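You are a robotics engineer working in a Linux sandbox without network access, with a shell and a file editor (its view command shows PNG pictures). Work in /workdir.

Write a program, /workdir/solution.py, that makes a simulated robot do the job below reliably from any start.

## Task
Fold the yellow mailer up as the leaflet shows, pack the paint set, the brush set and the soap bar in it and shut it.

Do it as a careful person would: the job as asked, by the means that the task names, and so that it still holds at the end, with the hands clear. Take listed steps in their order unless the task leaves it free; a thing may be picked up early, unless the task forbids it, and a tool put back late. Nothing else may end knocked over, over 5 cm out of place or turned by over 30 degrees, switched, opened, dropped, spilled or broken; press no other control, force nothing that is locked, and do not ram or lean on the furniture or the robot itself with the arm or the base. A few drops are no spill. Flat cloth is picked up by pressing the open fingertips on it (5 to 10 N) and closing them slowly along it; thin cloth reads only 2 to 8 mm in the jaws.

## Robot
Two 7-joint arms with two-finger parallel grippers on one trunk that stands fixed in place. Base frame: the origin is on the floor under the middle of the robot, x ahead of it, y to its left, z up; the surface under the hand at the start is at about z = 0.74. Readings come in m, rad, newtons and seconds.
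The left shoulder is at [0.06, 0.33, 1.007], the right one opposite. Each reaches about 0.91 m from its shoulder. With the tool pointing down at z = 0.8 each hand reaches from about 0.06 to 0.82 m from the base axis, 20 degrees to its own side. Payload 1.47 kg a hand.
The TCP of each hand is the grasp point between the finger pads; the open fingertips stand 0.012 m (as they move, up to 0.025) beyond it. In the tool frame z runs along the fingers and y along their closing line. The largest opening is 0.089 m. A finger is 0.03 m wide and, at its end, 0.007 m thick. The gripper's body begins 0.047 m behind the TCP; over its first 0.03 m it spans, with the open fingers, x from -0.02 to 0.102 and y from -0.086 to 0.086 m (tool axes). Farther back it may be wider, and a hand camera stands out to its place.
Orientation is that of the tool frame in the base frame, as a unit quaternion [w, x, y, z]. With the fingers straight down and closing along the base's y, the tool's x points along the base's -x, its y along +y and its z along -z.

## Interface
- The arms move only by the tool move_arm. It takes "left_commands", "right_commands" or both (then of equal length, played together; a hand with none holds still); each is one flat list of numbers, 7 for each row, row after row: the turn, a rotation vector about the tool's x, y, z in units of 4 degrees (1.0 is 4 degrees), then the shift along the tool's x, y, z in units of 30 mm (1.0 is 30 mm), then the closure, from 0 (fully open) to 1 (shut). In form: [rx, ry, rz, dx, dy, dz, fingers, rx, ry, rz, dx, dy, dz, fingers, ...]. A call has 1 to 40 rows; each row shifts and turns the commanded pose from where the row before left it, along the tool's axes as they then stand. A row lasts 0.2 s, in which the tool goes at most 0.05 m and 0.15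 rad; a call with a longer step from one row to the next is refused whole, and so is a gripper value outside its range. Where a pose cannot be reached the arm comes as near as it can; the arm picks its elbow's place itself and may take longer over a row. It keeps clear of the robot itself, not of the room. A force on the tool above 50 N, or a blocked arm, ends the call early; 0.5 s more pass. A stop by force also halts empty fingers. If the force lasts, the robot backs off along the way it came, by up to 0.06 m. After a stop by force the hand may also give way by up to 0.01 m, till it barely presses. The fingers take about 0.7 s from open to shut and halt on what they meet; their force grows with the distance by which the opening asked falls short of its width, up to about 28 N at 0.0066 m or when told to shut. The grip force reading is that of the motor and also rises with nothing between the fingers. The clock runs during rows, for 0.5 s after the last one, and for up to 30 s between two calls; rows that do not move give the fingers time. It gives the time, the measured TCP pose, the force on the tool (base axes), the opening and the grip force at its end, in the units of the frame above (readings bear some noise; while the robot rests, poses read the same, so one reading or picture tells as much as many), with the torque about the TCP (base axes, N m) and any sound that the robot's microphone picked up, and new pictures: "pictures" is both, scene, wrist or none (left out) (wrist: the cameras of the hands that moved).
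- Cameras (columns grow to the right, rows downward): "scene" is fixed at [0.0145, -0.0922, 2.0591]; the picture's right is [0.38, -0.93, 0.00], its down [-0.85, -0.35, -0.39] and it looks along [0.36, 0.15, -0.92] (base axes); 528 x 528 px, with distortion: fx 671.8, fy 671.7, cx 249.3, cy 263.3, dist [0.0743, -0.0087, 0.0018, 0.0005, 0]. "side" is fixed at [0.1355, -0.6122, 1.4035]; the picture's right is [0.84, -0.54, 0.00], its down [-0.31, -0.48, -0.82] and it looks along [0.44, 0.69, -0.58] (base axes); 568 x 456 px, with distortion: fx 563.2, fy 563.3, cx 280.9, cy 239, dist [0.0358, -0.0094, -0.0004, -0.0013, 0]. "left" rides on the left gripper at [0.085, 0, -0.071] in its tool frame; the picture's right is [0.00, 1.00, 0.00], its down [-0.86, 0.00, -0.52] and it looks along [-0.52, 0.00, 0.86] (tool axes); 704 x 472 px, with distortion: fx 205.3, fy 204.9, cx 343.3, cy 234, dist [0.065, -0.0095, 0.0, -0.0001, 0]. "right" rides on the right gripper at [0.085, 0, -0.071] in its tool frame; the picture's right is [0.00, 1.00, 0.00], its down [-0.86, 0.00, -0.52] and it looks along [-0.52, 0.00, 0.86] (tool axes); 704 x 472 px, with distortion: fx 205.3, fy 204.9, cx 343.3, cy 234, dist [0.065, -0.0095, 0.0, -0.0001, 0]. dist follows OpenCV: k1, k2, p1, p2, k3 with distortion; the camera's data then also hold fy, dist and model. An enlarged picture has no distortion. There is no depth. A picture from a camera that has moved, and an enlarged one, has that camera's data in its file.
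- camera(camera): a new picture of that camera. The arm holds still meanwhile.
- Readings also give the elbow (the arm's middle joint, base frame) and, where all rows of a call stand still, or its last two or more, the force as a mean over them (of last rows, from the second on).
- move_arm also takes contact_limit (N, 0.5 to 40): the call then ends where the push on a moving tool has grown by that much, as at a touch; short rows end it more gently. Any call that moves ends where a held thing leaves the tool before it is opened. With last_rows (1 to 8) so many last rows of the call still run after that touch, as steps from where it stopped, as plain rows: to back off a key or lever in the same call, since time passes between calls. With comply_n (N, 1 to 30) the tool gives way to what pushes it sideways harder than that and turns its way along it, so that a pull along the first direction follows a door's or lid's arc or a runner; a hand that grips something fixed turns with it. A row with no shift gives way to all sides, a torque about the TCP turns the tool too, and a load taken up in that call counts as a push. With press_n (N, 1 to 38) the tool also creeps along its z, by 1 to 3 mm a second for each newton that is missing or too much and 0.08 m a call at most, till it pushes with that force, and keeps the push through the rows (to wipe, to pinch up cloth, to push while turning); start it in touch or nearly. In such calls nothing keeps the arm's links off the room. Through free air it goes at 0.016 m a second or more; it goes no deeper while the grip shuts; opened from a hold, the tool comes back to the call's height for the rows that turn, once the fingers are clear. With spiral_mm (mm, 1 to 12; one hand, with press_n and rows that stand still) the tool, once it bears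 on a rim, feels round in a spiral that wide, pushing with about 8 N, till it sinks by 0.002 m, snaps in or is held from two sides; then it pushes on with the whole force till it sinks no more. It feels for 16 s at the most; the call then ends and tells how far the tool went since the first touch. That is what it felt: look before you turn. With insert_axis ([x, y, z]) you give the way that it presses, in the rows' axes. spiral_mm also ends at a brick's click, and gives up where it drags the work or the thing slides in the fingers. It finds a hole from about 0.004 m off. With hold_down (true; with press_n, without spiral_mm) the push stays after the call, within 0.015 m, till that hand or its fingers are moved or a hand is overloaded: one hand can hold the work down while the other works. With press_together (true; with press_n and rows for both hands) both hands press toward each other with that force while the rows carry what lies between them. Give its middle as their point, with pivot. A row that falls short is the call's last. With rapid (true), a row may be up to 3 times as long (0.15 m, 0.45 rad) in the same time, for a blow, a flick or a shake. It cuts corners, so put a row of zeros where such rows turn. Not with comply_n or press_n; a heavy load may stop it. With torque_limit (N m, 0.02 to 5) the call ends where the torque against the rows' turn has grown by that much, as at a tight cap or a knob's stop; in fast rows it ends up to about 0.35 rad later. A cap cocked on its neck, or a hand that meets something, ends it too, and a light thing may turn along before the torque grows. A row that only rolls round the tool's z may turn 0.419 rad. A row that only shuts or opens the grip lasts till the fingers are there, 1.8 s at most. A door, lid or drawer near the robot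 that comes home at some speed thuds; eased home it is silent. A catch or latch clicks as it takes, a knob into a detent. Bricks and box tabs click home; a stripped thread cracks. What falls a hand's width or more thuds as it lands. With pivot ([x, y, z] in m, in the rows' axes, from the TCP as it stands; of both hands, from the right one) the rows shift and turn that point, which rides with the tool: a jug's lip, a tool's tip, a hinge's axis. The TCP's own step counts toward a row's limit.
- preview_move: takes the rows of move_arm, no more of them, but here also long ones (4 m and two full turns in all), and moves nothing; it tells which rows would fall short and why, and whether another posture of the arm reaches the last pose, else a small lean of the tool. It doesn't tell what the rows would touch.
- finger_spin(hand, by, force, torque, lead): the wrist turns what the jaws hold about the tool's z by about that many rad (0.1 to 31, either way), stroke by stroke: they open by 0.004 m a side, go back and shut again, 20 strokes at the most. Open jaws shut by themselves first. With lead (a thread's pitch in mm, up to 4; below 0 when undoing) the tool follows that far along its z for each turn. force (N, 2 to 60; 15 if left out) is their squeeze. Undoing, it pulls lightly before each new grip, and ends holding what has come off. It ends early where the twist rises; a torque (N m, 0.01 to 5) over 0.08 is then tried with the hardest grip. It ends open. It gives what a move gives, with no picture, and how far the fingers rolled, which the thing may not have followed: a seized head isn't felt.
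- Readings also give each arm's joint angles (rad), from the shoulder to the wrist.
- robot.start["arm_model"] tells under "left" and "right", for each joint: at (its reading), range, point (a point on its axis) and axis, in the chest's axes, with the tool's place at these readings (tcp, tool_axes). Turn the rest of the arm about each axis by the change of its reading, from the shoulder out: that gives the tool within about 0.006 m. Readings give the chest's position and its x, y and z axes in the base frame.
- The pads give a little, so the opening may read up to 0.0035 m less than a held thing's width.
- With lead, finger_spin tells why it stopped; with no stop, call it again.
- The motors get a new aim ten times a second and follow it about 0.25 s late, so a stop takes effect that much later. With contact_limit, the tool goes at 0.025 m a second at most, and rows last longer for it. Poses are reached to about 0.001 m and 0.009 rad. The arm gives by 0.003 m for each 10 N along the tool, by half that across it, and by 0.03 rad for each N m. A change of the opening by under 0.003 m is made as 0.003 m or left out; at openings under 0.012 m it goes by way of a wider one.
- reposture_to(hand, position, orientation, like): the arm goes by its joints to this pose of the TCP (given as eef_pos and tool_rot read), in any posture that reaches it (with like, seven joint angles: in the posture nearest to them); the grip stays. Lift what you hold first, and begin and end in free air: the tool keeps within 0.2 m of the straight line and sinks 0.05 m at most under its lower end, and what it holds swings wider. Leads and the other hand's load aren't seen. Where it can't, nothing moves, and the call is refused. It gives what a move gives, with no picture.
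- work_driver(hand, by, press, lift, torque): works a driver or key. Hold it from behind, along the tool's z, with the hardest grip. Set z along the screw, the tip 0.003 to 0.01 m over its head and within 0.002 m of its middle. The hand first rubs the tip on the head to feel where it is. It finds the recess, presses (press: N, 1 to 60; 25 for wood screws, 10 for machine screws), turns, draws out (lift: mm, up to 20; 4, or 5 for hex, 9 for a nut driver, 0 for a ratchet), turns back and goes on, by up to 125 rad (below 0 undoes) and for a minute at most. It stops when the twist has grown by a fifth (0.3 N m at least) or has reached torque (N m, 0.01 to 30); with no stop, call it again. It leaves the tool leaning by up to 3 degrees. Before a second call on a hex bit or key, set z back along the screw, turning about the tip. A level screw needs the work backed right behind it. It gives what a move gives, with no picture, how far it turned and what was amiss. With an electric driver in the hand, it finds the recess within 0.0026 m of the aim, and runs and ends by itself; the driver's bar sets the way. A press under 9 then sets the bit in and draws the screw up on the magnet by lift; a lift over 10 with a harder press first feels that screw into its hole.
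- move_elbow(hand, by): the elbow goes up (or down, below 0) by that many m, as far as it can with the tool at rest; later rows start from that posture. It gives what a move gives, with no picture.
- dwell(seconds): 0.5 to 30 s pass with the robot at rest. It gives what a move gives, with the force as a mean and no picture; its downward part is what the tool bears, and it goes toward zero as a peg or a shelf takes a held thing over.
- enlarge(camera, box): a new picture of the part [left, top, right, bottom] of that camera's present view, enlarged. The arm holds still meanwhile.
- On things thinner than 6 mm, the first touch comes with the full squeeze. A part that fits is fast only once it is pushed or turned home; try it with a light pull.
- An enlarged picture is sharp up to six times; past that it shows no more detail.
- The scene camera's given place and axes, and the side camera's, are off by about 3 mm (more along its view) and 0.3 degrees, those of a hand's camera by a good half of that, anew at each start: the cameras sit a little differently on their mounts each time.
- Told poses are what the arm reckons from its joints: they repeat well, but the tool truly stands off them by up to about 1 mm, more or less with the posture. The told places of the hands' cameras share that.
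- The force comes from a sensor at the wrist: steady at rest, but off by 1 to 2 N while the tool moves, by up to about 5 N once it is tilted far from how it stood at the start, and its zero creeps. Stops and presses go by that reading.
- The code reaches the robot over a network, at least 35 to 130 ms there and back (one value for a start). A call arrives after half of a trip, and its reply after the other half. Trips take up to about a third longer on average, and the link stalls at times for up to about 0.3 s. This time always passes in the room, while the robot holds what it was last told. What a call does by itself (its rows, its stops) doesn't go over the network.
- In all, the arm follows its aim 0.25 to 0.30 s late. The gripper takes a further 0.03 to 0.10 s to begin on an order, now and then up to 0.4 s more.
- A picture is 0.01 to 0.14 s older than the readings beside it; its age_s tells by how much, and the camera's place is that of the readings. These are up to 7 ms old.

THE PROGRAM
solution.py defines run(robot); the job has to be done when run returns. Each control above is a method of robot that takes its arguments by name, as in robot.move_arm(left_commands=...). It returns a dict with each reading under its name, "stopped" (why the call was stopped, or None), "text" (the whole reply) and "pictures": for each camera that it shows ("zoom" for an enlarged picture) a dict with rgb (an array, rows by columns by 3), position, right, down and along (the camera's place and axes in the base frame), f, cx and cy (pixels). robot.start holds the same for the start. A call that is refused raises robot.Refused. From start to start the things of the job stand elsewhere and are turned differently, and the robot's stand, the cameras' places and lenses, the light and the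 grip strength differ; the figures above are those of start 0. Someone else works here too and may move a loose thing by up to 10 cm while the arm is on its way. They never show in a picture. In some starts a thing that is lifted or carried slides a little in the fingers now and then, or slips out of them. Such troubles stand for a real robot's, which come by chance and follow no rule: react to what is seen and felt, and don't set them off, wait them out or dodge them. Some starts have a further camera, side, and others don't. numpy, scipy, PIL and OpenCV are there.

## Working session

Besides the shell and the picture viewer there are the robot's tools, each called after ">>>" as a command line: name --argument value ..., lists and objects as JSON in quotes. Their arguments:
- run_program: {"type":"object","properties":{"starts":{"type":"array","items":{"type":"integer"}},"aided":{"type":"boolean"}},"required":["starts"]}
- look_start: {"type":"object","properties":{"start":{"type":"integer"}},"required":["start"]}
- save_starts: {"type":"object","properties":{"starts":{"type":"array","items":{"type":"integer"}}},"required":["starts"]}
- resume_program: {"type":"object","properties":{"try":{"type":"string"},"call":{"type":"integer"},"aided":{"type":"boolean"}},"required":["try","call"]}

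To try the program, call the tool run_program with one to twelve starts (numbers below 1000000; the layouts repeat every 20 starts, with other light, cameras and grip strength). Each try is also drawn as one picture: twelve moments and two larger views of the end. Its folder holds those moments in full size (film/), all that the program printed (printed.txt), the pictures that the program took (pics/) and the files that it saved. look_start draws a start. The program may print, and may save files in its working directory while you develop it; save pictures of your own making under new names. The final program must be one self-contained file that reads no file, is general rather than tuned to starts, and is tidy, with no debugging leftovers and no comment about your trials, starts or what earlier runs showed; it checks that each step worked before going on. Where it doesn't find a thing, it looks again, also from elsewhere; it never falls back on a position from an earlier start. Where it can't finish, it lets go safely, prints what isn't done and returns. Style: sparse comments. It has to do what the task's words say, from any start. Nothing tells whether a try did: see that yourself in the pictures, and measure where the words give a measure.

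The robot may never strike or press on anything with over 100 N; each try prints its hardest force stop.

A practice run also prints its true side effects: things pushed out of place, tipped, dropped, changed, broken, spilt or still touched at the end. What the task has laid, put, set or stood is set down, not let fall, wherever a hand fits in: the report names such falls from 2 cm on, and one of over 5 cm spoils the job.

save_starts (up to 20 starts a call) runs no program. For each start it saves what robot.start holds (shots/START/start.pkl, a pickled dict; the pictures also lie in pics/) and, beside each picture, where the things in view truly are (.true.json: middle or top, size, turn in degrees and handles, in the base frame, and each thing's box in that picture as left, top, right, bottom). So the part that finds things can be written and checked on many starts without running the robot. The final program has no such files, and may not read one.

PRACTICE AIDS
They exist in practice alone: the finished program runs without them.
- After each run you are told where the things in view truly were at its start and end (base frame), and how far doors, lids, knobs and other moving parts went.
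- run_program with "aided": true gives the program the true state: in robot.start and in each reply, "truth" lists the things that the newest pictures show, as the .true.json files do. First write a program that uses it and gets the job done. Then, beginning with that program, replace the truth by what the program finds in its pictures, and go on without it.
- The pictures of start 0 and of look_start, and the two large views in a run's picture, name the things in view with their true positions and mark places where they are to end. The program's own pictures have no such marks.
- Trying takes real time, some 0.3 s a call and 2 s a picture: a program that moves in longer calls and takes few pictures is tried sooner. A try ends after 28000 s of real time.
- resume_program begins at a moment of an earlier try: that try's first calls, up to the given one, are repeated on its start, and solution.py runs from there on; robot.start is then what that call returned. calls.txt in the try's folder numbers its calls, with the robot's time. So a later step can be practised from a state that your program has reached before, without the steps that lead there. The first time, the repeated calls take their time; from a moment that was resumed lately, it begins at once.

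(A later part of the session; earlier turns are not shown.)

```bash
cd /workdir && cat src/job.py src/dev.py
```

```text
class Worker(Arms):
    """Moves and looks, with poses given in the mailer's frame."""

    def __init__(self, robot):
        super().__init__(robot)
        self.sight = Sight()
        self.box, self.folds, self.loose, self.views = None, {}, {}, []

    def shoot(self, names=CAMERAS):
        return [self.sight.view(name, self.call("camera", camera=name)["pictures"][name]) for name in names]

    def expect(self, folds, spread=12):
        self.folds.update(folds)
        self.loose.update(dict.fromkeys(folds, spread))

    def look(self):
        self.views = self.shoot()
        found = self.sight.follow(self.views, self.box, self.folds, self.loose)
        need(found, "the mailer isn't seen as it should be")
        (self.box, self.folds), self.loose = found, {}

    def move(self, hand, path, **how):
        path = path if isinstance(path, list) else [path]
        return self.go(**{hand: [self.box @ p for p in path]}, **how)

    def approach(self, hand, pose, by=25, height=HIGH, speed=60):
        self.travel(hand, (self.box @ pose).back(by), height)
        self.move(hand, pose, speed=speed)

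    def hover(self, hand, pose, height=HIGH):
        """Goes to a pose near the loose mailer and makes sure that it still stands there."""
        for _ in range(4):
            before = self.box
            self.travel(hand, before @ pose, height)
            self.look()
            if apart(before, self.box) < 15:
                return self.move(hand, pose)
        raise Trouble("the mailer keeps moving")

    def pinch(self, hand, pose, what):
        self.move(hand, pose.opened(0), rest=4)
        need(1.5 < self.gap(hand) < 5, f"the {what} isn't in the {hand} hand")
        self.holding.add(hand)

    def leave(self, hand, by=60, gap=None):
        self.holding.discard(hand)
        if gap is not None:
            self.go(**{hand: self.aimed[hand].opened(gap)}, rest=1)
        self.go(**{hand: self.aimed[hand].back(by)}, speed=120)

    def park(self, hand):
        out = SIDE[hand] * Y
        spot = Pose(vec(400, 0, HIGH) + out * 370, aim(-Z - out * 0.7, out), OPEN)
        self.travel(hand, spot)
        if abs(self.last[hand + "_joint angles"][2]) > 0.9:
            self.reposture(hand, spot, [-0.6, -0.3, 0, 2.0, -0.5, 1.7, 0.9])

    def press(self, hand, force):
        for _ in range(4):
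            missing = force - self.force(hand)[2]
            if missing > 3:
                self.go(**{hand: self.aimed[hand].moved(-Z * missing / 2.8)}, speed=20, rest=1)


class Packer(Worker):
    """Finds the table and the things to pack, and carries them."""

    def survey(self):
        first = [self.sight.view(name, self.robot.start["pictures"][name]) for name in CAMERAS]
        found = self.sight.follow(first, None, {}, {})
        self.box = found[0] if found else None
        for hand in SIDE:
            self.park(hand)
        self.look()
        self.sight.correct(first, self.sight.drift)
        views = self.views + first
        self.edge = self.sight.front_edge(views)
        need(self.edge, "the table's edge isn't seen")
        self.ground = grid((550, 0), (450, 750), 5)
        bare = np.any([view.above(view.table, self.ground) for view in views], 0) & (self.ground[..., 0] > self.edge)
        self.bare = cv2.medianBlur(bare.astype(np.uint8), 5)
        self.brink = flat(self.edge + 82, 0, 0)
        self.bench = flat(max(self.edge + 95, 470), 0, 0)
        self.midway = flat(min(self.bench.p[0], self.edge + 135), 0, 0)
        self.items = {name: self.sight.item(views, name) for name in ITEMS}
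        for name in ITEMS:
            self.items[name] = self.items[name] or self.seek(name)

    def seek(self, name):
        spot = self.sight.item(self.shoot(), name)
        for x, y in ((420, 400), (420, -400), (600, 300), (600, -300)):
            if spot is None:
                hand = "left" if y > 0 else "right"
                self.travel(hand, Pose([x, y, HIGH], aim(-Z, X), OPEN))
                spot = self.sight.item(self.shoot(["scene", hand]), name)
                self.park(hand)
        need(spot, f"the {name} isn't seen")
        return spot

    def patch(self, *shapes):
        """The cells of the table's map that lie within the hulls of some sets of points."""
        cells = np.zeros_like(self.bare)
        for points in shapes:
            corners = np.rint((points - self.ground[0, 0])[:, 1::-1] / 5).astype(np.int32)
            cv2.fillConvexPoly(cells, cv2.convexHull(corners), 1)
        return cells > 0

    def footprint(self, name, margin):
        half = vec(*ITEMS[name][:2], 0) / 2 + margin
        return self.patch(self.items[name] @ (half * [(1, 1, 0), (1, -1, 0), (-1, -1, 0), (-1, 1, 0)]))

    def work_area(self, dragging):
        shapes = [[(place.p[0] + u, v, 0) for place in (self.midway, self.bench) for u in (-130, 190) for v in (-335, 335)]]
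        if dragging:
            places = [between(self.box, self.brink, t) for t in np.linspace(0, 1, 8)] + [self.midway]
            shapes += [place @ (self.sight.mailer.points * 1.05) for place in places]
        return self.patch(*map(np.array, shapes))

    def item_grip(self, name):
        """The hand for an item, the item's frame with x toward the camera, the grip in it and a sideways lean."""
        spot, (_, width, height) = self.items[name], ITEMS[name]
        hand = "left" if spot.p[1] > 0 else "right"
        choices = []
        for place in (spot, spot @ flat(0, 0, 180)):
            twist = abs(wrap(place.heading - bearing(spot.p - SHOULDER[hand])))
            crowded = (place.p + place.R[:, 0] * 110)[0] > self.edge + 470 and abs(spot.p[1]) < 400
            for pitch in range(-30, 31, 5):
                for roll in range(-8, 9, 4):
                    tip = max(height - 9, 3 + 16 * sin(abs(pitch)) + 45 * sin(abs(roll)))
                    grip, lean = Pose(Z * tip, turn(Y, pitch) @ aim(-Z, X), width + 24), about(Z * tip, X, roll)
                    if np.linalg.norm((place @ lean @ grip).back(271).p - SHOULDER[hand]) < 700:
                        cost = abs(pitch) + 3 * abs(roll) + twist / 100 + 500 * (twist > 160) + 100 * crowded
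                        choices.append((cost, len(choices), place, grip, lean))
        need(choices, f"the {name} is out of reach")
        return hand, *min(choices)[2:]

    def take(self, name):
        """Lifts an item a little; returns the hand and its grip in the item's frame."""
        width = ITEMS[name][1]
        for _ in range(5):
            hand, place, grip, lean = self.item_grip(name)
            self.travel(hand, (place @ lean @ grip).back(70))
            seen = self.sight.item(self.shoot([hand]), name, place.p[:2], (200, 200))
            if seen is None:
                self.park(hand)
                self.items[name] = self.seek(name)
                continue
            self.items[name] = seen
            if np.linalg.norm(seen.p - place.p) > 25 or abs(wrap(seen.heading - place.heading, 180)) > 15:
                continue
            pose = flat(*seen.p[:2], place.heading + wrap(seen.heading - place.heading, 180)) @ lean @ grip
            self.go(**{hand: [pose.back(30), pose]}, speed=70)
            self.go(**{hand: pose.opened(width - 3)}, rest=4)
            self.go(**{hand: self.aimed[hand].moved(Z * 30)}, speed=80, rest=1)
            if self.carries(hand, name):
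                self.holding.add(hand)
                return hand, grip.opened(width - 3)
            self.leave(hand, 60, grip.gap)
        raise Trouble(f"the {name} couldn't be picked up")

    def carries(self, hand, name):
        return abs(self.gap(hand) - ITEMS[name][1]) < 2 and self.last[hand + "_grip_force"] > 4

    def set_down(self, hand, name, pose):
        self.go(**{hand: pose.moved(Z * 10)}, speed=80)
        self.go(**{hand: pose.moved(-Z * 3)}, speed=25, options={"contact_limit": 4})
        need(self.carries(hand, name), f"the {name} has left the hand")
        need(self.pose(hand).p[2] < pose.p[2] + 5, f"the {name} doesn't go all the way down")
        self.leave(hand, 80, ITEMS[name][1] + 5)

    def stow(self, name, area):
        """Sets an item down beside the area where the mailer is folded."""
        length, width, _ = ITEMS[name]
        hand, grip = self.take(name)
        taken = np.any([area] + [self.footprint(other, 25) for other in ITEMS if other != name], 0)
        free = (self.bare | self.footprint(name, 15)) & ~taken
        room = cv2.erode(free.astype(np.uint8), np.ones((length // 5 + 8, width // 5 + 8)), borderValue=0) > 0
        room &= np.abs(np.linalg.norm((self.ground - SHOULDER[hand])[..., :2], axis=2) - 440) < 160
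        room &= self.ground[..., 1] * SIDE[hand] > 0
        need(room.any(), f"there is no room for the {name}")
        spots = self.ground[room]
        spot = flat(*spots[np.linalg.norm(spots - self.bench.p - SIDE[hand] * Y * 410, axis=1).argmin(), :2], 0)
        self.travel(hand, (spot @ grip).moved(Z * 30), 42)
        self.set_down(hand, name, spot @ grip)
        self.items[name] = spot
        self.park(hand)

    def clear(self, dragging):
        area = self.work_area(dragging)
        for name in ITEMS:
            if (area & self.footprint(name, 5)).any() or self.item_grip(name)[2].R[2, 2] > -0.999:
                self.stow(name, area)

    def pack(self, name):
        hand, grip = self.take(name)
        side = SIDE[hand]
        u, v, z, heading = {"soap bar": (-8, -32, 0, 180), "paint set": (2, 25, 0, 180), "brush set": (-14, 0, 18, 90 * side)}[name]
        goal = flat(u, v, heading).moved(Z * (CARD + z)) @ grip
        start = self.box.inverse() @ self.aimed[hand]
        self.move(hand, Pose([start.p[0], side * max(start.p[1] * side, 290), 42], start.R))
        self.travel(hand, self.box @ Pose([-20, 280 * side, 45], aim(-Z, side * Y)), 45)
        self.hover(hand, Pose([-20, 210 * side, 90], goal.R), 90)
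        self.move(hand, [Pose([-20, v, 90], goal.R), Pose([u, v, 80], goal.R)], speed=120)
        self.set_down(hand, name, self.box @ goal)
        self.move(hand, Pose([-30, v, 150], goal.R))
        self.park(hand)


class Folder(Packer):
    def bring_to_edge(self):
        """Drags the blank till its front wall overhangs; the left hand ends up holding it down."""
        for _ in range(6):
            self.clear(True)
            twist = np.clip(wrap(self.box.heading), -90, 95)
            hold = drag_hold(twist - self.box.heading)
            self.hover("left", hold.moved(Z * 40))
            if any((self.work_area(True) & self.footprint(name, 0)).any() for name in ITEMS):
                continue
            self.move("left", hold.moved(Z * 6), speed=80)
            self.move("left", hold.moved(-Z * 3.5), speed=25, rest=1)
            for _ in range(3):
                off = self.box.p - self.brink.p
                if abs(off[0]) < 12 and abs(off[1]) < 20 and abs(self.box.heading) < 4:
                    if np.linalg.norm((self.box.inverse() @ self.aimed["left"]).p - hold.p) < 22:
                        return
                    break
                goal = flat(*self.brink.p[:2], self.box.heading - twist)
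                grip = self.box.inverse() @ self.aimed["left"]
                self.go(left=[between(self.box, goal, t) @ grip for t in steps(0, 1, 0.2)], speed=60, spin=15, rest=1)
                self.box = goal
                self.look()
                twist = np.clip(self.box.heading, -15, 15)
            self.leave("left", 40)
        raise Trouble("the mailer can't be brought to the table's edge")

    def raise_front(self):
        self.approach("right", scoop(0, -14), 40, 200, 80)
        self.move("right", scoop(0, 2), speed=25)
        self.move("right", [scoop(a, 2 if a <= 30 else 1) for a in steps(0, 65, 5)], speed=40)
        self.move("right", front_grip(65, -45, gap=8), speed=30)
        self.pinch("right", front_grip(65, -45), "front wall")
        self.leave("left", 40)
        self.park("left")
        self.box = self.midway.moved(Z * 1.5) if self.midway.p[0] < 450 else self.brink.moved(Z * 1.5)
        self.move("right", front_grip(65, -45), speed=80)
        self.move("right", [front_grip(a, -45) for a in steps(65, 136, 7)], speed=80)
        self.dwell(25)
        self.move("right", [front_grip(a, -45) for a in steps(136, 80, 7)], speed=80)
        self.expect({"front": 80}, 3)
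        self.look()

    def raise_back(self):
        grip = self.box.inverse() @ self.aimed["right"]
        carry = lambda a: self.box @ hung(a) @ about(FRONT, Y, -0.3 * a) @ grip
        self.go(right=[carry(a) for a in steps(0, 28, 4)], speed=120)
        self.approach("left", hung(28) @ back_grip(0, 50), 100, speed=80)
        self.pinch("left", hung(28) @ back_grip(0), "back wall")
        down = steps(28, 0, 3)
        self.go(right=[carry(a) for a in down], left=[self.box @ hung(a) @ back_grip((28 - a) * 2.8) for a in down], speed=100)
        self.leave("right", 60, 30)
        self.travel("right", self.box @ Pose([-60, -300, 200], aim(-Z, -Y)), 200)
        self.park("right")
        self.move("left", [pitched((a - 78) * 0.15) @ back_grip(a) for a in steps(78, 136, 6)], speed=100)
        self.dwell(25)
        self.move("left", [pitched(max(0, a - 90) * 0.18) @ back_grip(a) for a in steps(136, 88, 6)], speed=100)
        self.leave("left", 100, 40)
        self.park("left")
        self.expect({"front": 80, "back": 78})
        self.look()

    def take_front(self, hand, angle=84):
        """Takes the mailer by its front wall and slides it to its place."""
        side = SIDE[hand]
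        grip = front_grip(angle, 42 * side, lean=12, gap=40, side=side)
        self.hover(hand, grip.back(60))
        self.move(hand, grip, speed=120)
        self.pinch(hand, grip, "front wall")
        self.box = self.bench
        self.move(hand, grip.opened(0), speed=80)

    def fold_ears(self, hand):
        side, holder = SIDE[hand], OTHER[hand]
        self.take_front(holder)
        for end, most in ((1, 157), (-1, 150)):
            self.approach(hand, ear_push(side, end, -20), 60, HIGH if end > 0 else 100, 100)
            self.move(hand, [ear_push(side, end, a) for a in steps(-20, most, 12)], speed=70, rest=10)
            eased = ear_push(side, end, most - 30)
            self.move(hand, [eased, eased.back(70)], speed=100)
        self.park(hand)
        self.leave(holder, 60, 30)
        self.park(holder)
        self.expect({hand + " front ear": 83, hand + " back ear": 83, "front": 80, "back": 73}, 10)
        self.look()

    def crease_side(self, far):
        """Rolls the mailer onto a side flap, so that the flap stays off the table afterwards."""
        hand, side = OTHER[far], SIDE[far]
        self.take_front(hand, np.clip(self.folds["front"], 84, 88))
        grip = self.box.inverse() @ self.aimed[hand]
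        rolls = [about(vec(0, 93 * side, 0), -side * X, a).moved(-side * Y * a * 1.7) @ grip for a in np.linspace(0, 60, 9)]
        self.move(hand, rolls[1:], speed=120, rest=5)
        self.move(hand, rolls[-2::-1], speed=120)
        self.leave(hand, 60, 30)
        self.expect({far + " outer": 27})

    def roll_side(self, hand):
        side, holder = SIDE[hand], OTHER[hand]
        self.crease_side(hand)
        self.hover(holder, floor_hold(-side).back(80), 100)
        self.move(holder, floor_hold(-side).back(10), speed=80)
        self.move(holder, floor_hold(-side), speed=25)
        self.press(holder, 18)
        first = side_raise(side, 10).moved(side * Y * 30)
        self.go(**{hand: self.aimed[hand].opened(0)})
        self.reposture(hand, self.box @ first.moved(Z * 150 + side * Y * 30), [-1.6, 1.3, 1.2, 2.45, -0.7, 0.7, -2.9])
        self.move(hand, first.moved(Z * 25))
        self.move(hand, [first] + [side_raise(side, a) for a in np.arange(10, 91, 10)], speed=70)
        self.move(hand, [side_roll(side, a) for a in steps(0, 85, 10)], speed=40)
        if self.folds.get(holder + " inner", 0) < 45:
            self.travel(holder, self.box @ ear_press(-side, 0).moved(Z * 5), 90)
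            self.move(holder, [ear_press(-side, t) for t in np.linspace(0, 1, 6)], speed=15)
        self.move(hand, [side_roll(side, a) for a in steps(85, 155, 10)] + [side_pinch(side, -11.5, 31)], speed=40)
        self.move(hand, [side_pinch(side, -4 - max(gap - 10, 0) * 0.4, gap) for gap in (24, 20, 16, 12, 8, 0)], rest=3)
        self.note("pinched", hand, holder)
        need(8 < self.gap(hand) < 14, f"the {hand} side wall isn't doubled over")
        self.move(hand, side_pinch(side, -9, 32), speed=30)
        self.leave(hand, 70)
        self.leave(holder, 70)
        self.move(hand, [Pose([-4, 89 * side, z], DOWN, 0) for z in (82, 80, 78, 76, 66)], speed=30)
        self.press(hand, 32)
        self.note("seated", hand)
        self.leave(hand, 50)
        self.park(holder)
        self.park(hand)
        self.expect({f"{hand} {part}": 90 for part in ("outer", "top", "inner", "front ear", "back ear")}, 3)
        self.expect({"front": 89, "back": 89, holder + " front ear": self.folds[holder + " front ear"]}, 5)
        self.look()

    def fold_wings(self):
        self.hover("left", wing_grip(1, 0, 0, 50).back(70))
        self.travel("right", self.box @ wing_grip(-1, 0, 0, 50).back(70))
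        both = lambda states: {hand: [self.box @ wing_grip(side, *s) for s in states] for hand, side in SIDE.items()}
        self.go(**both([(0, 0, 50)]), speed=70)
        self.go(**both([(0, 0)]), rest=4)
        need(all(1.5 < self.gap(hand) < 5 for hand in SIDE), "the lid's wings aren't in the hands")
        self.go(**both([(a, 0) for a in steps(0, 94, 8)] + [(94, a) for a in steps(0, 57, 5)]), speed=80)
        self.dwell(20)
        self.go(**{hand: self.aimed[hand].opened(16) for hand in SIDE}, rest=1)
        self.go(**{hand: self.aimed[hand].back(50) for hand in SIDE}, speed=80)
        for hand in SIDE:
            self.park(hand)
        self.expect({"lid": 32, "left wing": 86, "right wing": 86})
        self.look()

    def shut_lid(self):
        self.hover("right", rim_hold(-1).back(30))
        self.move("right", rim_hold(-1), speed=25)
        self.press("right", 16)
        lid = self.folds["lid"]
        self.approach("left", tuck_grip(lid, 0, 70), 70, speed=100)
        self.pinch("left", tuck_grip(lid, 0), "tuck flap")
        self.move("left", [tuck_grip(lid + (45 - lid) * a / 87, a) for a in steps(0, 87, 8)], speed=80)
        self.dwell(12)
        self.move("left", [tuck_grip(lid + (45 - lid) * (a - 52) / 35, a) for a in steps(87, 52, 8)], speed=80)
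        self.leave("left", 60, 30)
        self.travel("left", self.box @ tuck_reach(15))
        self.move("left", [tuck_reach(a) for a in steps(15, 55, 8)], speed=60)
        self.move("left", [tuck_jaws(55, a) for a in steps(55, 113, 8)], speed=40)
        self.note("tuck", "left")
        self.move("left", [tuck_jaws(a, 113) for a in steps(55, 68, 3)], speed=30)
        self.move("left", [lid_push(a) for a in np.linspace(68, 93, 6)], speed=30, rest=1)
        self.note("shut", "left")
        self.dwell(20)
        for hand in SIDE:
            self.leave(hand, 40)
            self.park(hand)
        self.expect({"lid": 90, "tuck": 89, "left wing": 89, "right wing": 89}, 8)
        self.look()


import pickle, time
np.set_printoptions(precision=1, suppress=True, linewidth=200)
VERB = [False]; NC = [0]; TR = {}; NOW = {}; BASE = [0]
def _log(s, hands, stopped):
    for h in hands:
        m = s.pose(h); a = s.aimed[h]; e = m.tcp() - a.tcp(); ea = np.degrees(Rotation.from_matrix(a.R.T @ m.R).magnitude())
        for l in s.last['text'].split('\n'):
            if l.startswith(h + ' hand') and 'stopped' not in l: print(f' #{NC[0]}', l[:190], np.array(s.last[h + '_joint angles']))
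        if VERB[0] or stopped and 'as much as' not in stopped or np.linalg.norm(e) > 12 and s.force(h)[2] < 25 or ea > 4:
            print(f" #{NC[0]} t{s.last['clock']:.0f} {h[0]} {m.p} e{e} a{ea:.1f} F{s.force(h)} g{s.gap(h):.1f} {(stopped or '')[:110]}")
Arms.log = _log
_call = Arms.call
def _c(s, name, **kw):
    r = _call(s, name, **kw); NC[0] += 1; _take(r); return r
def _take(r):
    for t in r.get('truth') or []:
        n = t['name'].replace('yellow mailer ', ''); TR[n] = t
        if 'now' in t: NOW[n] = t['now']
Arms.call = _c
def _name(n): return n.replace(' wall', '').replace('lid wing', 'wing').replace(' flap', '')
def _sh(n): return ''.join(w[0] for w in n.split()) if ' ' in n else n
def _truth():
    if 'yellow mailer' not in TR: return None
    m = TR['yellow mailer']; return flat(m['centre'][0] * 1e3, m['centre'][1] * 1e3, m['yaw'] + 90)
def _angles(folds=None):
    return ' '.join(f"{_sh(_name(n))}:{a:.0f}" + (f"/{folds.get(_name(n), 0):.0f}" if folds and abs(folds.get(_name(n), 0) - a) > 3 else '') for n, a in sorted(NOW.items()) if (abs(a) > 2 and abs(a - 90) > 2.5) or folds and abs(folds.get(_name(n), 0) - a) > 3)
_look = Worker.look
def _l(s, *a, **k):
    NOW.clear(); TR.pop('yellow mailer', None); before = (s.box, dict(s.folds), dict(s.loose), s.sight.drift.copy(), s.sight.trust.copy())
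    try: return _look(s, *a, **k)
    finally:
        t = _truth(); b = s.box or flat(0, 0, 0)
        pickle.dump(dict(pictures={v.name: v.picture for v in s.views}, box=before[0] and (before[0].p, before[0].heading), folds=before[1], loose=before[2], drift=before[3], trust=before[4], cloth=s.sight.cloth,
                         truth=t and (t.p, t.heading), now={_name(n): a for n, a in NOW.items()}), open(f'look_{NC[0]:03d}.pkl', 'wb'))
        print(f'  look #{NC[0]} {s.sight.share:.2f} {vec(*b.p[:2], b.heading)}', *([] if t is None else ['err', vec(*(b.p - t.p)[:2], wrap(b.heading - t.heading)), 'tilt %d' % TR['yellow mailer']['tilt'] if TR['yellow mailer']['tilt'] else '', _angles(s.folds)]))
Worker.look = _l
def _note(s, tag, *hands):
    print('  ', tag, f'#{NC[0]}', *[f"{h[0]} {(s.box.inverse() @ s.pose(h)).p} g{s.gap(h):.1f} F{s.force(h)}" for h in hands])
Arms.note = _note
def _pack(v):
    if isinstance(v, Pose): return ('Pose', v.p, v.R, v.gap)
    return {k: _pack(x) for k, x in v.items()} if isinstance(v, dict) else v
def _unpack(v):
    if isinstance(v, tuple) and len(v) == 4 and isinstance(v[0], str): return Pose(*v[1:])
    return {k: _unpack(x) for k, x in v.items()} if isinstance(v, dict) else v
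def keep(A):
    d = {k: _pack(v) for k, v in vars(A).items() if k not in ('robot', 'last', 'sight', 'views')}
    pickle.dump((d, A.sight.drift, A.sight.trust, A.sight.cloth), open(f'state_{NC[0]:03d}.pkl', 'wb'))
def restore(A, run, call):
    import glob
    d, A.sight.drift, A.sight.trust, A.sight.cloth = pickle.load(open(glob.glob(f'/workdir/runs/{run}*/state_{call:03d}.pkl')[0], 'rb'))
    vars(A).update({k: _unpack(v) for k, v in d.items()}); NC[0] = call
STEPS = ['survey', 'bring_to_edge', 'raise_front', 'raise_back', ('fold_ears', 'left'), ('fold_ears', 'right'), ('roll_side', 'right'), ('roll_side', 'left'),
         ('pack', 'soap bar'), ('pack', 'paint set'), ('pack', 'brush set'), 'fold_wings', 'shut_lid']
def stages(A, first=0, last=99):
    for i, s in list(enumerate(STEPS))[first:last + 1]:
        s = (s,) if isinstance(s, str) else s
        keep(A); print(f'== {i} {s} #{NC[0]} t{A.last["clock"]:.0f}', time.strftime('%M:%S'))
        getattr(A, s[0])(*s[1:])
    keep(A); print('== done', NC[0])
def run(robot):
    A = Folder(robot)
    try: trial(A)
    except (Trouble, robot.Refused) as e:
        print('TROUBLE', f'#{NC[0]}', e, *[np.array(A.last[h + '_joint angles']) for h in SIDE]); NOW.clear(); A.shoot(); print(_angles())
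```

```bash
cd /workdir && cat src/sight.py; cat mk; ls dev runs | head -80; cat dev/log; cat dev/show.py
```

```text
ITEMS = {"soap bar": (56, 40, 18), "paint set": (92, 52, 18), "brush set": (128, 30, 16)}
CAMERAS = ("scene", "left", "right")


def blank():
    """Each panel's parent and outline on the flat blank; the first edge is its crease."""
    mirrored = lambda points, i, k: [(i * u, k * v) for u, v in points]
    whole = lambda half: mirrored(half[:1], 1, -1) + half + mirrored(half[:0:-1], 1, -1)
    panels = {
        "floor": (None, whole([(-61.5, 93), (61.5, 93)])),
        "front": ("floor", whole([(-61.5, 90.3), (-124.5, 90.3), (-124.5, 11), (-116.5, 8), (-113.5, 1)])),
        "back": ("floor", whole([(61.5, 90.3), (124.5, 90.3)])),
        "lid": ("back", whole([(124.5, 82.7), (244, 82.7)])),
        "tuck": ("lid", whole([(244, 77.2), (281, 77.2), (295, 71.3), (301, 57.2)])),
    }
    ear = [(65, 90.3), (122, 90.3), (120, 122), (106.5, 147), (65, 147)]
    wing = [(128, 82.7), (238, 82.7), (218.5, 135.5), (178, 135.5), (163, 126), (141, 107), (130.5, 92)]
    for hand, k in SIDE.items():
        panels[hand + " front ear"] = "front", mirrored(ear, -1, k)
        panels[hand + " back ear"] = "back", mirrored(ear, 1, k)
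        panels[hand + " outer"] = "floor", mirrored([(-62.8, 93), (62.8, 93), (62.8, 156), (-62.8, 156)], 1, k)
        panels[hand + " top"] = hand + " outer", mirrored([(-60, 156), (60, 156), (60, 163), (-60, 163)], 1, k)
        panels[hand + " inner"] = hand + " top", mirrored([(-58.5, 163), (58.5, 163), (55.5, 225), (-55.5, 225)], 1, k)
        panels[hand + " wing"] = "lid", mirrored(wing, 1, k)
    return {name: (parent, np.array([(u, v, 0) for u, v in outline])) for name, (parent, outline) in panels.items()}


class Mailer:
    """The hinged card as a model: where its rims are, and which of them stand against the background."""

    def __init__(self):
        self.panels = blank()
        self.chart = np.full((1000, 1000), -1, np.int16)
        rims = []
        for i, (_, outline) in enumerate(self.panels.values()):
            cv2.fillPoly(self.chart, [np.rint(outline[:, 1::-1] * 2 + (500, 300)).astype(np.int32)], i)
            for a, b in zip(outline, np.roll(outline, -1, 0)):
                count = int(np.linalg.norm(b - a) / 5) + 1
                rims += [(i, *(a + (b - a) * (j + 0.5) / count + Z * z), *unit(b - a)) for j in range(count) for z in (0, CARD)]
        rims = np.array(rims)
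        self.owner, self.points, self.tangents = rims[:, 0].astype(int), rims[:, 1:4], rims[:, 4:]

    def frames(self, box, folds):
        frames = {None: box}
        for name, (parent, outline) in self.panels.items():
            along, off = unit(outline[1] - outline[0]), outline.mean(0) - outline[0]
            axis = np.cross(off - along * (off @ along), Z)
            frames[name] = frames[parent] @ about(outline[0] + Z * CARD / 2, axis, folds.get(name, 0))
        return list(frames.values())[1:]

    def rims(self, frames):
        R, p = np.array([f.R for f in frames])[self.owner], np.array([f.p for f in frames])[self.owner]
        return np.einsum("nij,nj->ni", R, self.points) + p, np.einsum("nij,nj->ni", R, self.tangents)

    def faces(self, folds):
        """Points spread over the card, in the mailer's frame."""
        cells = self.chart[::56, 24::56]
        return np.vstack([frame @ np.pad(np.argwhere(cells == i) * 28.0 - (150, 238), ((0, 0), (0, 1)))
                          for i, frame in enumerate(self.frames(flat(0, 0, 0), folds))])

    def covers(self, frames, eye, points):
        hit = np.zeros(len(points), bool)
        for i, frame in enumerate(frames):
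            start, ray = frame.inverse() @ eye, (points - eye) @ frame.R
            for z in (0, CARD):
                far = (z - start[2]) / (ray[:, 2] + 1e-9)
                cell = np.clip((start[:2] + ray[:, :2] * far[:, None]) * 2 + (300.5, 500.5), 0, 999).astype(int)
                hit |= (self.chart[cell[:, 0], cell[:, 1]] == i) & (far > 0)
        return hit

    def skyline(self, frames, eye):
        """The rim points on the silhouette, each with its outward direction."""
        points, tangents = self.rims(frames)
        out = np.cross(tangents, points - eye)
        out /= np.linalg.norm(out, axis=1, keepdims=True) + 1e-9
        ahead, behind = (self.covers(frames, eye, points + out * k) for k in (0.9, -0.9))
        chosen = np.flatnonzero(ahead != behind)
        return chosen, np.where(ahead[chosen, None], -out[chosen], out[chosen])


class View:
    """A picture, sorted by colour, with its camera's place."""

    def __init__(self, name, picture):
        self.name, self.picture = name, picture
        self.drift = np.zeros(6)
        self.rgb = cv2.GaussianBlur(picture["rgb"].astype(np.float32), (0, 0), 0.7) + 8

    def sort(self, cloth):
        """Colours are judged against that of the table."""
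        r, g, b = np.log(self.rgb / cloth).astype(np.float32).transpose(2, 0, 1)
        light = (r + g + b) / 3
        glare = self.rgb.min(2) > 250
        self.table = (np.abs(b - r) < 0.17) & (np.abs(g - (r + b) / 2) < 0.07) & (light > -0.85) & ~glare
        self.card = (g - b > 0.5) & (r > g)
        self.marks = {"soap bar": (r - g > 0.4) & (g - b < 0.2), "paint set": b - r > 0.45, "brush set": (g - r > 0.1) & (g - b > 0.3)}
        self.label = (light > 0.05) & (r - b > 0.15) & ~self.card | glare
        solid = cv2.morphologyEx(((g - b > 0.85) & (r > g)).astype(np.uint8), cv2.MORPH_OPEN, np.ones((3, 3)))
        _, parts, stats, _ = cv2.connectedComponentsWithStats(solid)
        solid = (solid > 0) & (stats[parts, 4] > 150)
        contours = cv2.findContours(self.card.astype(np.uint8), cv2.RETR_LIST, cv2.CHAIN_APPROX_NONE)[0]
        at = np.vstack([np.zeros((0, 1, 2), int), *contours])[::2, 0]
        soft = cv2.GaussianBlur(self.card.astype(np.float32), (0, 0), 1.5)
        out = -np.column_stack([cv2.Sobel(soft, -1, *d)[at[:, 1], at[:, 0]] for d in ((1, 0), (0, 1))])
        out /= np.linalg.norm(out, axis=1, keepdims=True) + 1e-9
        good = self.read(solid, at - 2.5 * out) & self.read(self.table, at + 3.5 * out) & self.read(self.table, at + 6 * out)
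        self.edges, self.outward = (at + 0.15 * out)[good], out[good]

    @staticmethod
    def read(image, pixels):
        x, y = np.moveaxis(np.rint(pixels).astype(int), -1, 0)
        inside = (x >= 0) & (y >= 0) & (x < image.shape[1]) & (y < image.shape[0])
        return image[y * inside, x * inside] * inside.reshape(inside.shape + (1,) * (image.ndim - 2))

    def pose(self):
        axes = np.column_stack([self.picture[k] for k in ("right", "down", "along")])
        told = Pose((self.picture["position"] - TABLE) * 1e3, axes)
        return told @ Pose(self.drift[:3], Rotation.from_rotvec(np.radians(self.drift[3:])).as_matrix())

    def project(self, points):
        x, y, z = np.moveaxis(self.pose().inverse() @ points, -1, 0)
        seen = z > np.hypot(x, y) / 2.1
        x, y = (c / np.where(seen, z, np.inf) for c in (x, y))
        k1, k2, p1, p2, _ = self.picture["dist"]
        rr = x * x + y * y
        bulge = 1 + k1 * rr + k2 * rr * rr
        column = self.picture["f"] * (x * bulge + 2 * p1 * x * y + p2 * (rr + 2 * x * x)) + self.picture["cx"]
        row = self.picture["fy"] * (y * bulge + 2 * p2 * x * y + p1 * (rr + 2 * y * y)) + self.picture["cy"]
        return np.where(seen[..., None], np.stack([column, row], -1), -1e4)

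    def above(self, image, points):
        return self.read(image, self.project(points))


def grid(middle, reach, pitch):
    """Points of the table top; rows run along x and columns along y."""
    x, y = (np.arange(m - r, m + r, pitch) for m, r in zip(middle, reach))
    return np.stack([*np.meshgrid(x, y, indexing="ij"), np.zeros((len(x), len(y)))], -1)


class Sight:
    def __init__(self):
        self.mailer = Mailer()
        self.cloth = {}
        self.drift = np.zeros(18)
        self.trust = np.diag(1 / vec(3, 3, 6, 0.3, 0.3, 0.3, *[1.6, 1.6, 3, 0.17, 0.17, 0.17] * 2) ** 2)

    def view(self, name, picture):
        view = View(name, picture)
        if name not in self.cloth:
            r, g, b = (colours := view.above(view.rgb, grid((600, 0), (200, 450), 6)).reshape(-1, 3)).T
            bluish = (b > 0.97 * r) & (g > 1.02 * r) & (g > 50)
            self.cloth[name] = np.median(colours[bluish], 0) if bluish.sum() > 300 else vec(112, 128, 138)
        view.sort(self.cloth[name])
        self.correct([view], self.drift)
        return view

    @staticmethod
    def correct(views, drift):
        for view in views:
            view.drift = drift.reshape(3, 6)[CAMERAS.index(view.name)]

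    def fit(self, views, box, folds, loose, scales):
        """Fits place, loose folds and the cameras' mounts to the card's outline.

        Returns the share of the seen outline that the model explains, the result and the normal matrix."""
        names = list(loose)
        first = vec(*self.drift, *box.p[:2], box.heading, *(folds.get(n, 0) for n in names))
        prior = np.diag(1 / vec(*[np.inf] * 18, 150, 150, 40, *loose.values()) ** 2)
        prior[:18, :18] = self.trust
        state = first.copy()
        shape = lambda s: (flat(*s[18:21]), {**folds, **dict(zip(names, s[21:]))})
        nudges = np.eye(len(state)) * 0.05
        for scale in scales:
            frames = self.mailer.frames(*shape(state))
            points = self.mailer.rims(frames)[0]
            shifts = [self.mailer.rims(self.mailer.frames(*shape(state + d)))[0] - points for d in nudges[18:]]
            normal, pull, misses = prior.copy(), prior @ (first - state), [np.zeros(0)]
            for view in views:
                self.correct([view], state[:18])
                camera = view.pose()
                chosen, out = self.mailer.skyline(frames, camera.p)
                at = view.project(points[chosen])
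                across = view.project(points[chosen] + out) - at
                along = view.project(points[chosen] + np.cross(out, points[chosen] - camera.p) / 400) - at
                facing = along[:, ::-1] * (1, -1) / (np.linalg.norm(along, axis=1, keepdims=True) + 1e-9)
                zoom = (facing * across).sum(1)
                facing, zoom = facing * np.sign(zoom)[:, None], np.abs(zoom)
                seen = np.flatnonzero((zoom > 0.05) & (zoom < 20))
                if not len(seen) or not len(view.edges):
                    continue
                weight = (6 + 2 * scale) * np.median(zoom[seen])
                j = seen[cKDTree(np.c_[at, facing * weight][seen]).query(np.c_[view.edges, view.outward * weight])[1]]
                miss = ((view.edges - at[j]) * facing[j]).sum(1) / zoom[j]
                apart = np.maximum(np.abs(miss), np.linalg.norm(view.edges - at[j], axis=1) / zoom[j] - 5)
                slopes = np.zeros((len(j), len(state)))
                slopes[:, 18:] = np.column_stack([(s[chosen[j]] * out[j]).sum(1) for s in shifts]) / 0.05
                k = 6 * CAMERAS.index(view.name)
                slopes[:, k:k + 3] = -out[j] @ camera.R
                slopes[:, k + 3:k + 6] = -np.radians(np.cross(points[chosen[j]] - camera.p, out[j]) @ camera.R)
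                noise = np.hypot(0.6, 0.4 / zoom[j])
                share = 1 / (1 + (apart / (scale * noise)) ** 2) ** 2 / (scale * noise) ** 2 / np.maximum(zoom[j], 0.5) / 25
                normal += (slopes.T * share) @ slopes
                pull += (slopes.T * share) @ miss
                misses.append(apart / noise)
            state = state + np.linalg.solve(normal, pull)
        misses = np.concatenate(misses)
        return (misses < 3).sum() / (len(misses) + 10), shape(state), state[:18], normal

    def follow(self, views, box, folds, loose):
        """The mailer's place and folds; None if nothing fits."""
        loose = {name: loose.get(name, 2) for name in self.mailer.panels if name != "floor"}
        for guess in self.guesses(views, box, folds):
            self.share, found, drift, normal = self.fit(views, guess, folds, loose, (16, 8, 5, 3, 2, 1.5, 1.5))
            if self.share > 0.8:
                self.drift, self.trust = drift, np.linalg.inv(np.linalg.inv(normal)[:18, :18])
            self.correct(views, self.drift)
            if self.share > 0.8:
                return found
        return None

    def guesses(self, views, box, folds):
        """Where the mailer was last seen, then the places at which it would best cover the largest yellow patch."""
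        if box is not None:
            yield box
        points = grid((550, 0), (420, 600), 6)
        votes = sum(v.above(v.card, points).astype(int) - v.above(v.table, points) for v in views)
        count, _, stats, middles = cv2.connectedComponentsWithStats((votes > 0).astype(np.uint8))
        if count < 2:
            return
        column, row = middles[1 + stats[1:, 4].argmax()].astype(int)
        places = grid(points[row, column, :2], (150, 150), 15).reshape(-1, 3)
        marks = self.mailer.faces(folds)
        best = []
        for heading in range(-180, 180, 12):
            spread = places[:, None] + flat(0, 0, heading) @ marks
            score = sum(v.above(v.card.astype(np.int8) - v.table, spread).sum(1) for v in views)
            best.append((score.max(), *places[score.argmax(), :2], heading))
        for _, x, y, heading in sorted(best)[:-6:-1]:
            yield flat(x, y, heading)

    @staticmethod
    def item(views, name, around=(600, 0), reach=(450, 750), floor=0):
        """An item's place, from the patch that its bottom and its top both cover in a picture."""
        length, width, height = ITEMS[name]
        points, best = grid(around, reach, 1.5), (9, None)
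        for view in views:
            body = (view.label | np.any(list(view.marks.values()), 0)).astype(np.uint8)
            body = cv2.morphologyEx(body, cv2.MORPH_CLOSE, np.ones((3, 3)))
            cv2.drawContours(body, cv2.findContours(body, cv2.RETR_EXTERNAL, cv2.CHAIN_APPROX_NONE)[0], -1, 1, -1)
            low, high = (view.project(points + Z * z) for z in (floor, floor + height))
            patch = cv2.morphologyEx(view.read(body, low) & view.read(body, high), cv2.MORPH_OPEN, np.ones((3, 3)))
            _, parts, stats, _ = cv2.connectedComponentsWithStats(patch)
            marked = np.bincount(parts[view.read(view.marks[name], high) | view.read(view.marks[name], low)], minlength=len(stats))
            area = stats[:, 4] * 1.5 ** 2 / (length * width)
            for i in np.flatnonzero((area > 0.55) & (area < 1.5) & (marked > 0.04 * stats[:, 4])):
                middle, sides, angle = cv2.minAreaRect(points[parts == i][:, :2].astype(np.float32))
                misfit = np.abs(np.sort(sides) + 1.5 - (width, length)).max()
                if misfit < best[0]:
                    best = misfit, flat(*middle, angle + 90 * (sides[0] < sides[1]))
        return best[1]

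    @staticmethod
    def front_edge(views):
        points = grid((400, 0), (300, 450), 2)
        bare = np.any([v.above(v.table, points) for v in views], 0)
        covered = np.any([v.above(v.card, points) for v in views], 0)
        share = bare.sum(1) / np.maximum((bare | ~covered).sum(1), 1)
        rise = np.convolve(share, np.repeat([1, -1], 12), "valid")
        return points[rise.argmax() + 12, 0, 0] if rise.max() > 4 else None
#!/bin/bash
cd /workdir; cat src/core.py src/fold.py src/sight.py src/job.py src/dev.py - > solution.py; python3 -m py_compile solution.py
dev:
g.py
lib.py
log
mk
model.py
rect.py
show.py
top.py

runs:
002_start2
003_start2
004_start2
005_start2
006_start2
007_start2
008_start2
009_start2
010_start2
011_start2
012_start2
013_start2
014_start2
015_start2
016_start0
017_start0
018_start0
019_start0
020_start0
021_start0
022_start0
023_start0
024_start0
025_start0
026_start0
027_start0
028_start0
029_start0
030_start0
031_start0
032_start0
033_start0
034_start0
035_start0
036_start0
#!/bin/bash
cd /workdir; cat $(ls -d runs/${1:-*}_* | tail -1)/printed.txt
import sys,glob
from PIL import Image
# show.py RUNNO [pattern] [cols] [size] : montage of a run's pictures -> /tmp/a.png
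d=sorted(glob.glob(f'/workdir/runs/{int(sys.argv[1]):03d}_*'))
fs=[]
for x in d:
  for p in (sys.argv[2] if len(sys.argv)>2 else '*zoom').split(','): fs+=sorted(glob.glob(f'{x}/pics/{p}.png'))
c=int(sys.argv[3]) if len(sys.argv)>3 else 3; S=int(sys.argv[4]) if len(sys.argv)>4 else 440
if len(sys.argv)>5: fs=eval('fs['+sys.argv[5]+']')
ims=[Image.open(f).convert('RGB') for f in fs]
ims=[i.resize((S,int(S*i.height/i.width)),Image.LANCZOS) for i in ims]; H=max(i.height for i in ims)
W=Image.new('RGB',(S*min(c,len(ims)),H*((len(ims)+c-1)//c)))
for k,i in enumerate(ims): W.paste(i,(k%c*S,k//c*H))
W.save('/tmp/a.png'); print([f.split('/')[-1][:-4] for f in fs])
```

```bash
cd /workdir && cat runs/036*/printed.txt | tail -60; sed -n '150,175p' runs/036*/calls.txt | cut -c1-200; nproc; free -g
```

```text
== 0 ('survey',) #0 t0 08:21
  look #5 0.96 [448.2  25.1  -1.7] err [-1.8  0.1  0.3]  
== 1 ('bring_to_edge',) #5 t17 08:36
  look #43 0.91 [448.8  25.7  -1.7] err [-1.2  0.7  0.3]  
 #47 t102 l [449.3  56.7   5.9] e[67.9 16.6  7. ] a1.6 F[-0.2  0.3  0.4] g69.4 stopped in row 5 (left hand): the held thing left the tool; the commanded pose is now the measured one
  look #51 0.96 [371.3   1.7   3.2] err [-0.7 -0.3  0.2]  
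  look #55 0.98 [358.4  -0.1   2.1] err [-0.6  0.9  0.1]  
== 2 ('raise_front',) #55 t107 10:01
 #62 t121 l [375.1  37.3  37.2] e[-0.6  0.1 -1. ] a0.2 F[-0.2  0.   0.1] g69.4 stopped in row 2 (left hand): the held thing left the tool; the commanded pose is now the measured one
  look #71 0.97 [410.3  -2.7   0.5] err [-0.7  0.3  0.5] tilt 1 front:78
== 3 ('raise_back',) #71 t158 11:35
  look #90 0.97 [410.   -3.    0.4] err [-0.   0.   0.4]  
== 4 ('fold_ears', 'left') #90 t228 14:06
  look #94 0.88 [409.9  -3.4   0.3] err [-0.1 -0.4  0.3]  back:78 front:79
  look #113 0.95 [469.9  -0.6   0.1] err [-0.1  0.4  0.1]  lfe:82
== 5 ('fold_ears', 'right') #113 t270 15:26
  look #117 0.90 [469.8  -0.2   0.1] err [-0.2  0.8  0.1]  back:72 front:79 lbe:83/87 lfe:82
  look #136 0.97 [470.1   0.3   0.1] err [-0.9  0.3  0.1]  lfe:82 rbe:84 rfe:83
== 6 ('roll_side', 'right') #136 t310 16:43
  look #140 0.91 [470.1   0.5   0.1] err [-0.9  0.5  0.1]  back:72 front:80 lbe:83/87 lfe:82 rbe:84 rfe:83
  look #152 0.92 [470.    0.1  -0.3] err [-0.   1.1 -0.3]  back:71 front:80/83 lbe:83/87 lfe:82 rbe:83 rfe:82
   pinched #166 r [ -5.9 -88.6  10.3] g9.2 F[ 0.   0.  -0.2] l [ 1.4 94.7 54.3] g26.5 F[-0.2  0.   3.6]
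   seated #174 r [ -4.4 -86.2  47.3] g9.2 F[-7.9 -4.9 28.9]
  look #182 0.10 [470.    0.1  -0.3] err [-19.  144.1   9.7]  back:72/89 front:79/89 rbe:84/90 rfe:83/90 ri:70/90 ro:48/90 rt:37/90
TROUBLE #182 the mailer isn't seen as it should be [-0.  -0.3 -0.4  2.2  0.4  1.5  1. ] [ 0.1 -0.3 -0.5  2.3  0.4  1.4  1.1]
back:72 front:79 rbe:84 rfe:83 ri:70 ro:48 rt:37
150 330.3 s camera
151 330.4 s camera
152 330.5 s camera
153 331.7 s move_arm
154 333.3 s move_arm
155 334.3 s move_arm
156 335.5 s move_arm
157 336.5 s move_arm
158 337.9 s move_arm
159 342.7 s reposture_to
160 344.1 s move_arm
161 349.1 s move_arm
162 352.8 s move_arm
163 354.4 s move_arm
164 356.6 s move_arm
165 359.0 s move_arm
166 361.9 s move_arm
167 363.2 s move_arm
168 364.4 s move_arm
169 365.6 s move_arm
170 367.4 s move_arm
171 368.8 s move_arm
172 370.2 s move_arm
173 371.4 s move_arm
174 372.6 s move_arm
175 373.9 s move_arm
2
               total        used        free      shared  buff/cache   available
Mem:               3           0           3           0           0           3
Swap:              0           0           0
```

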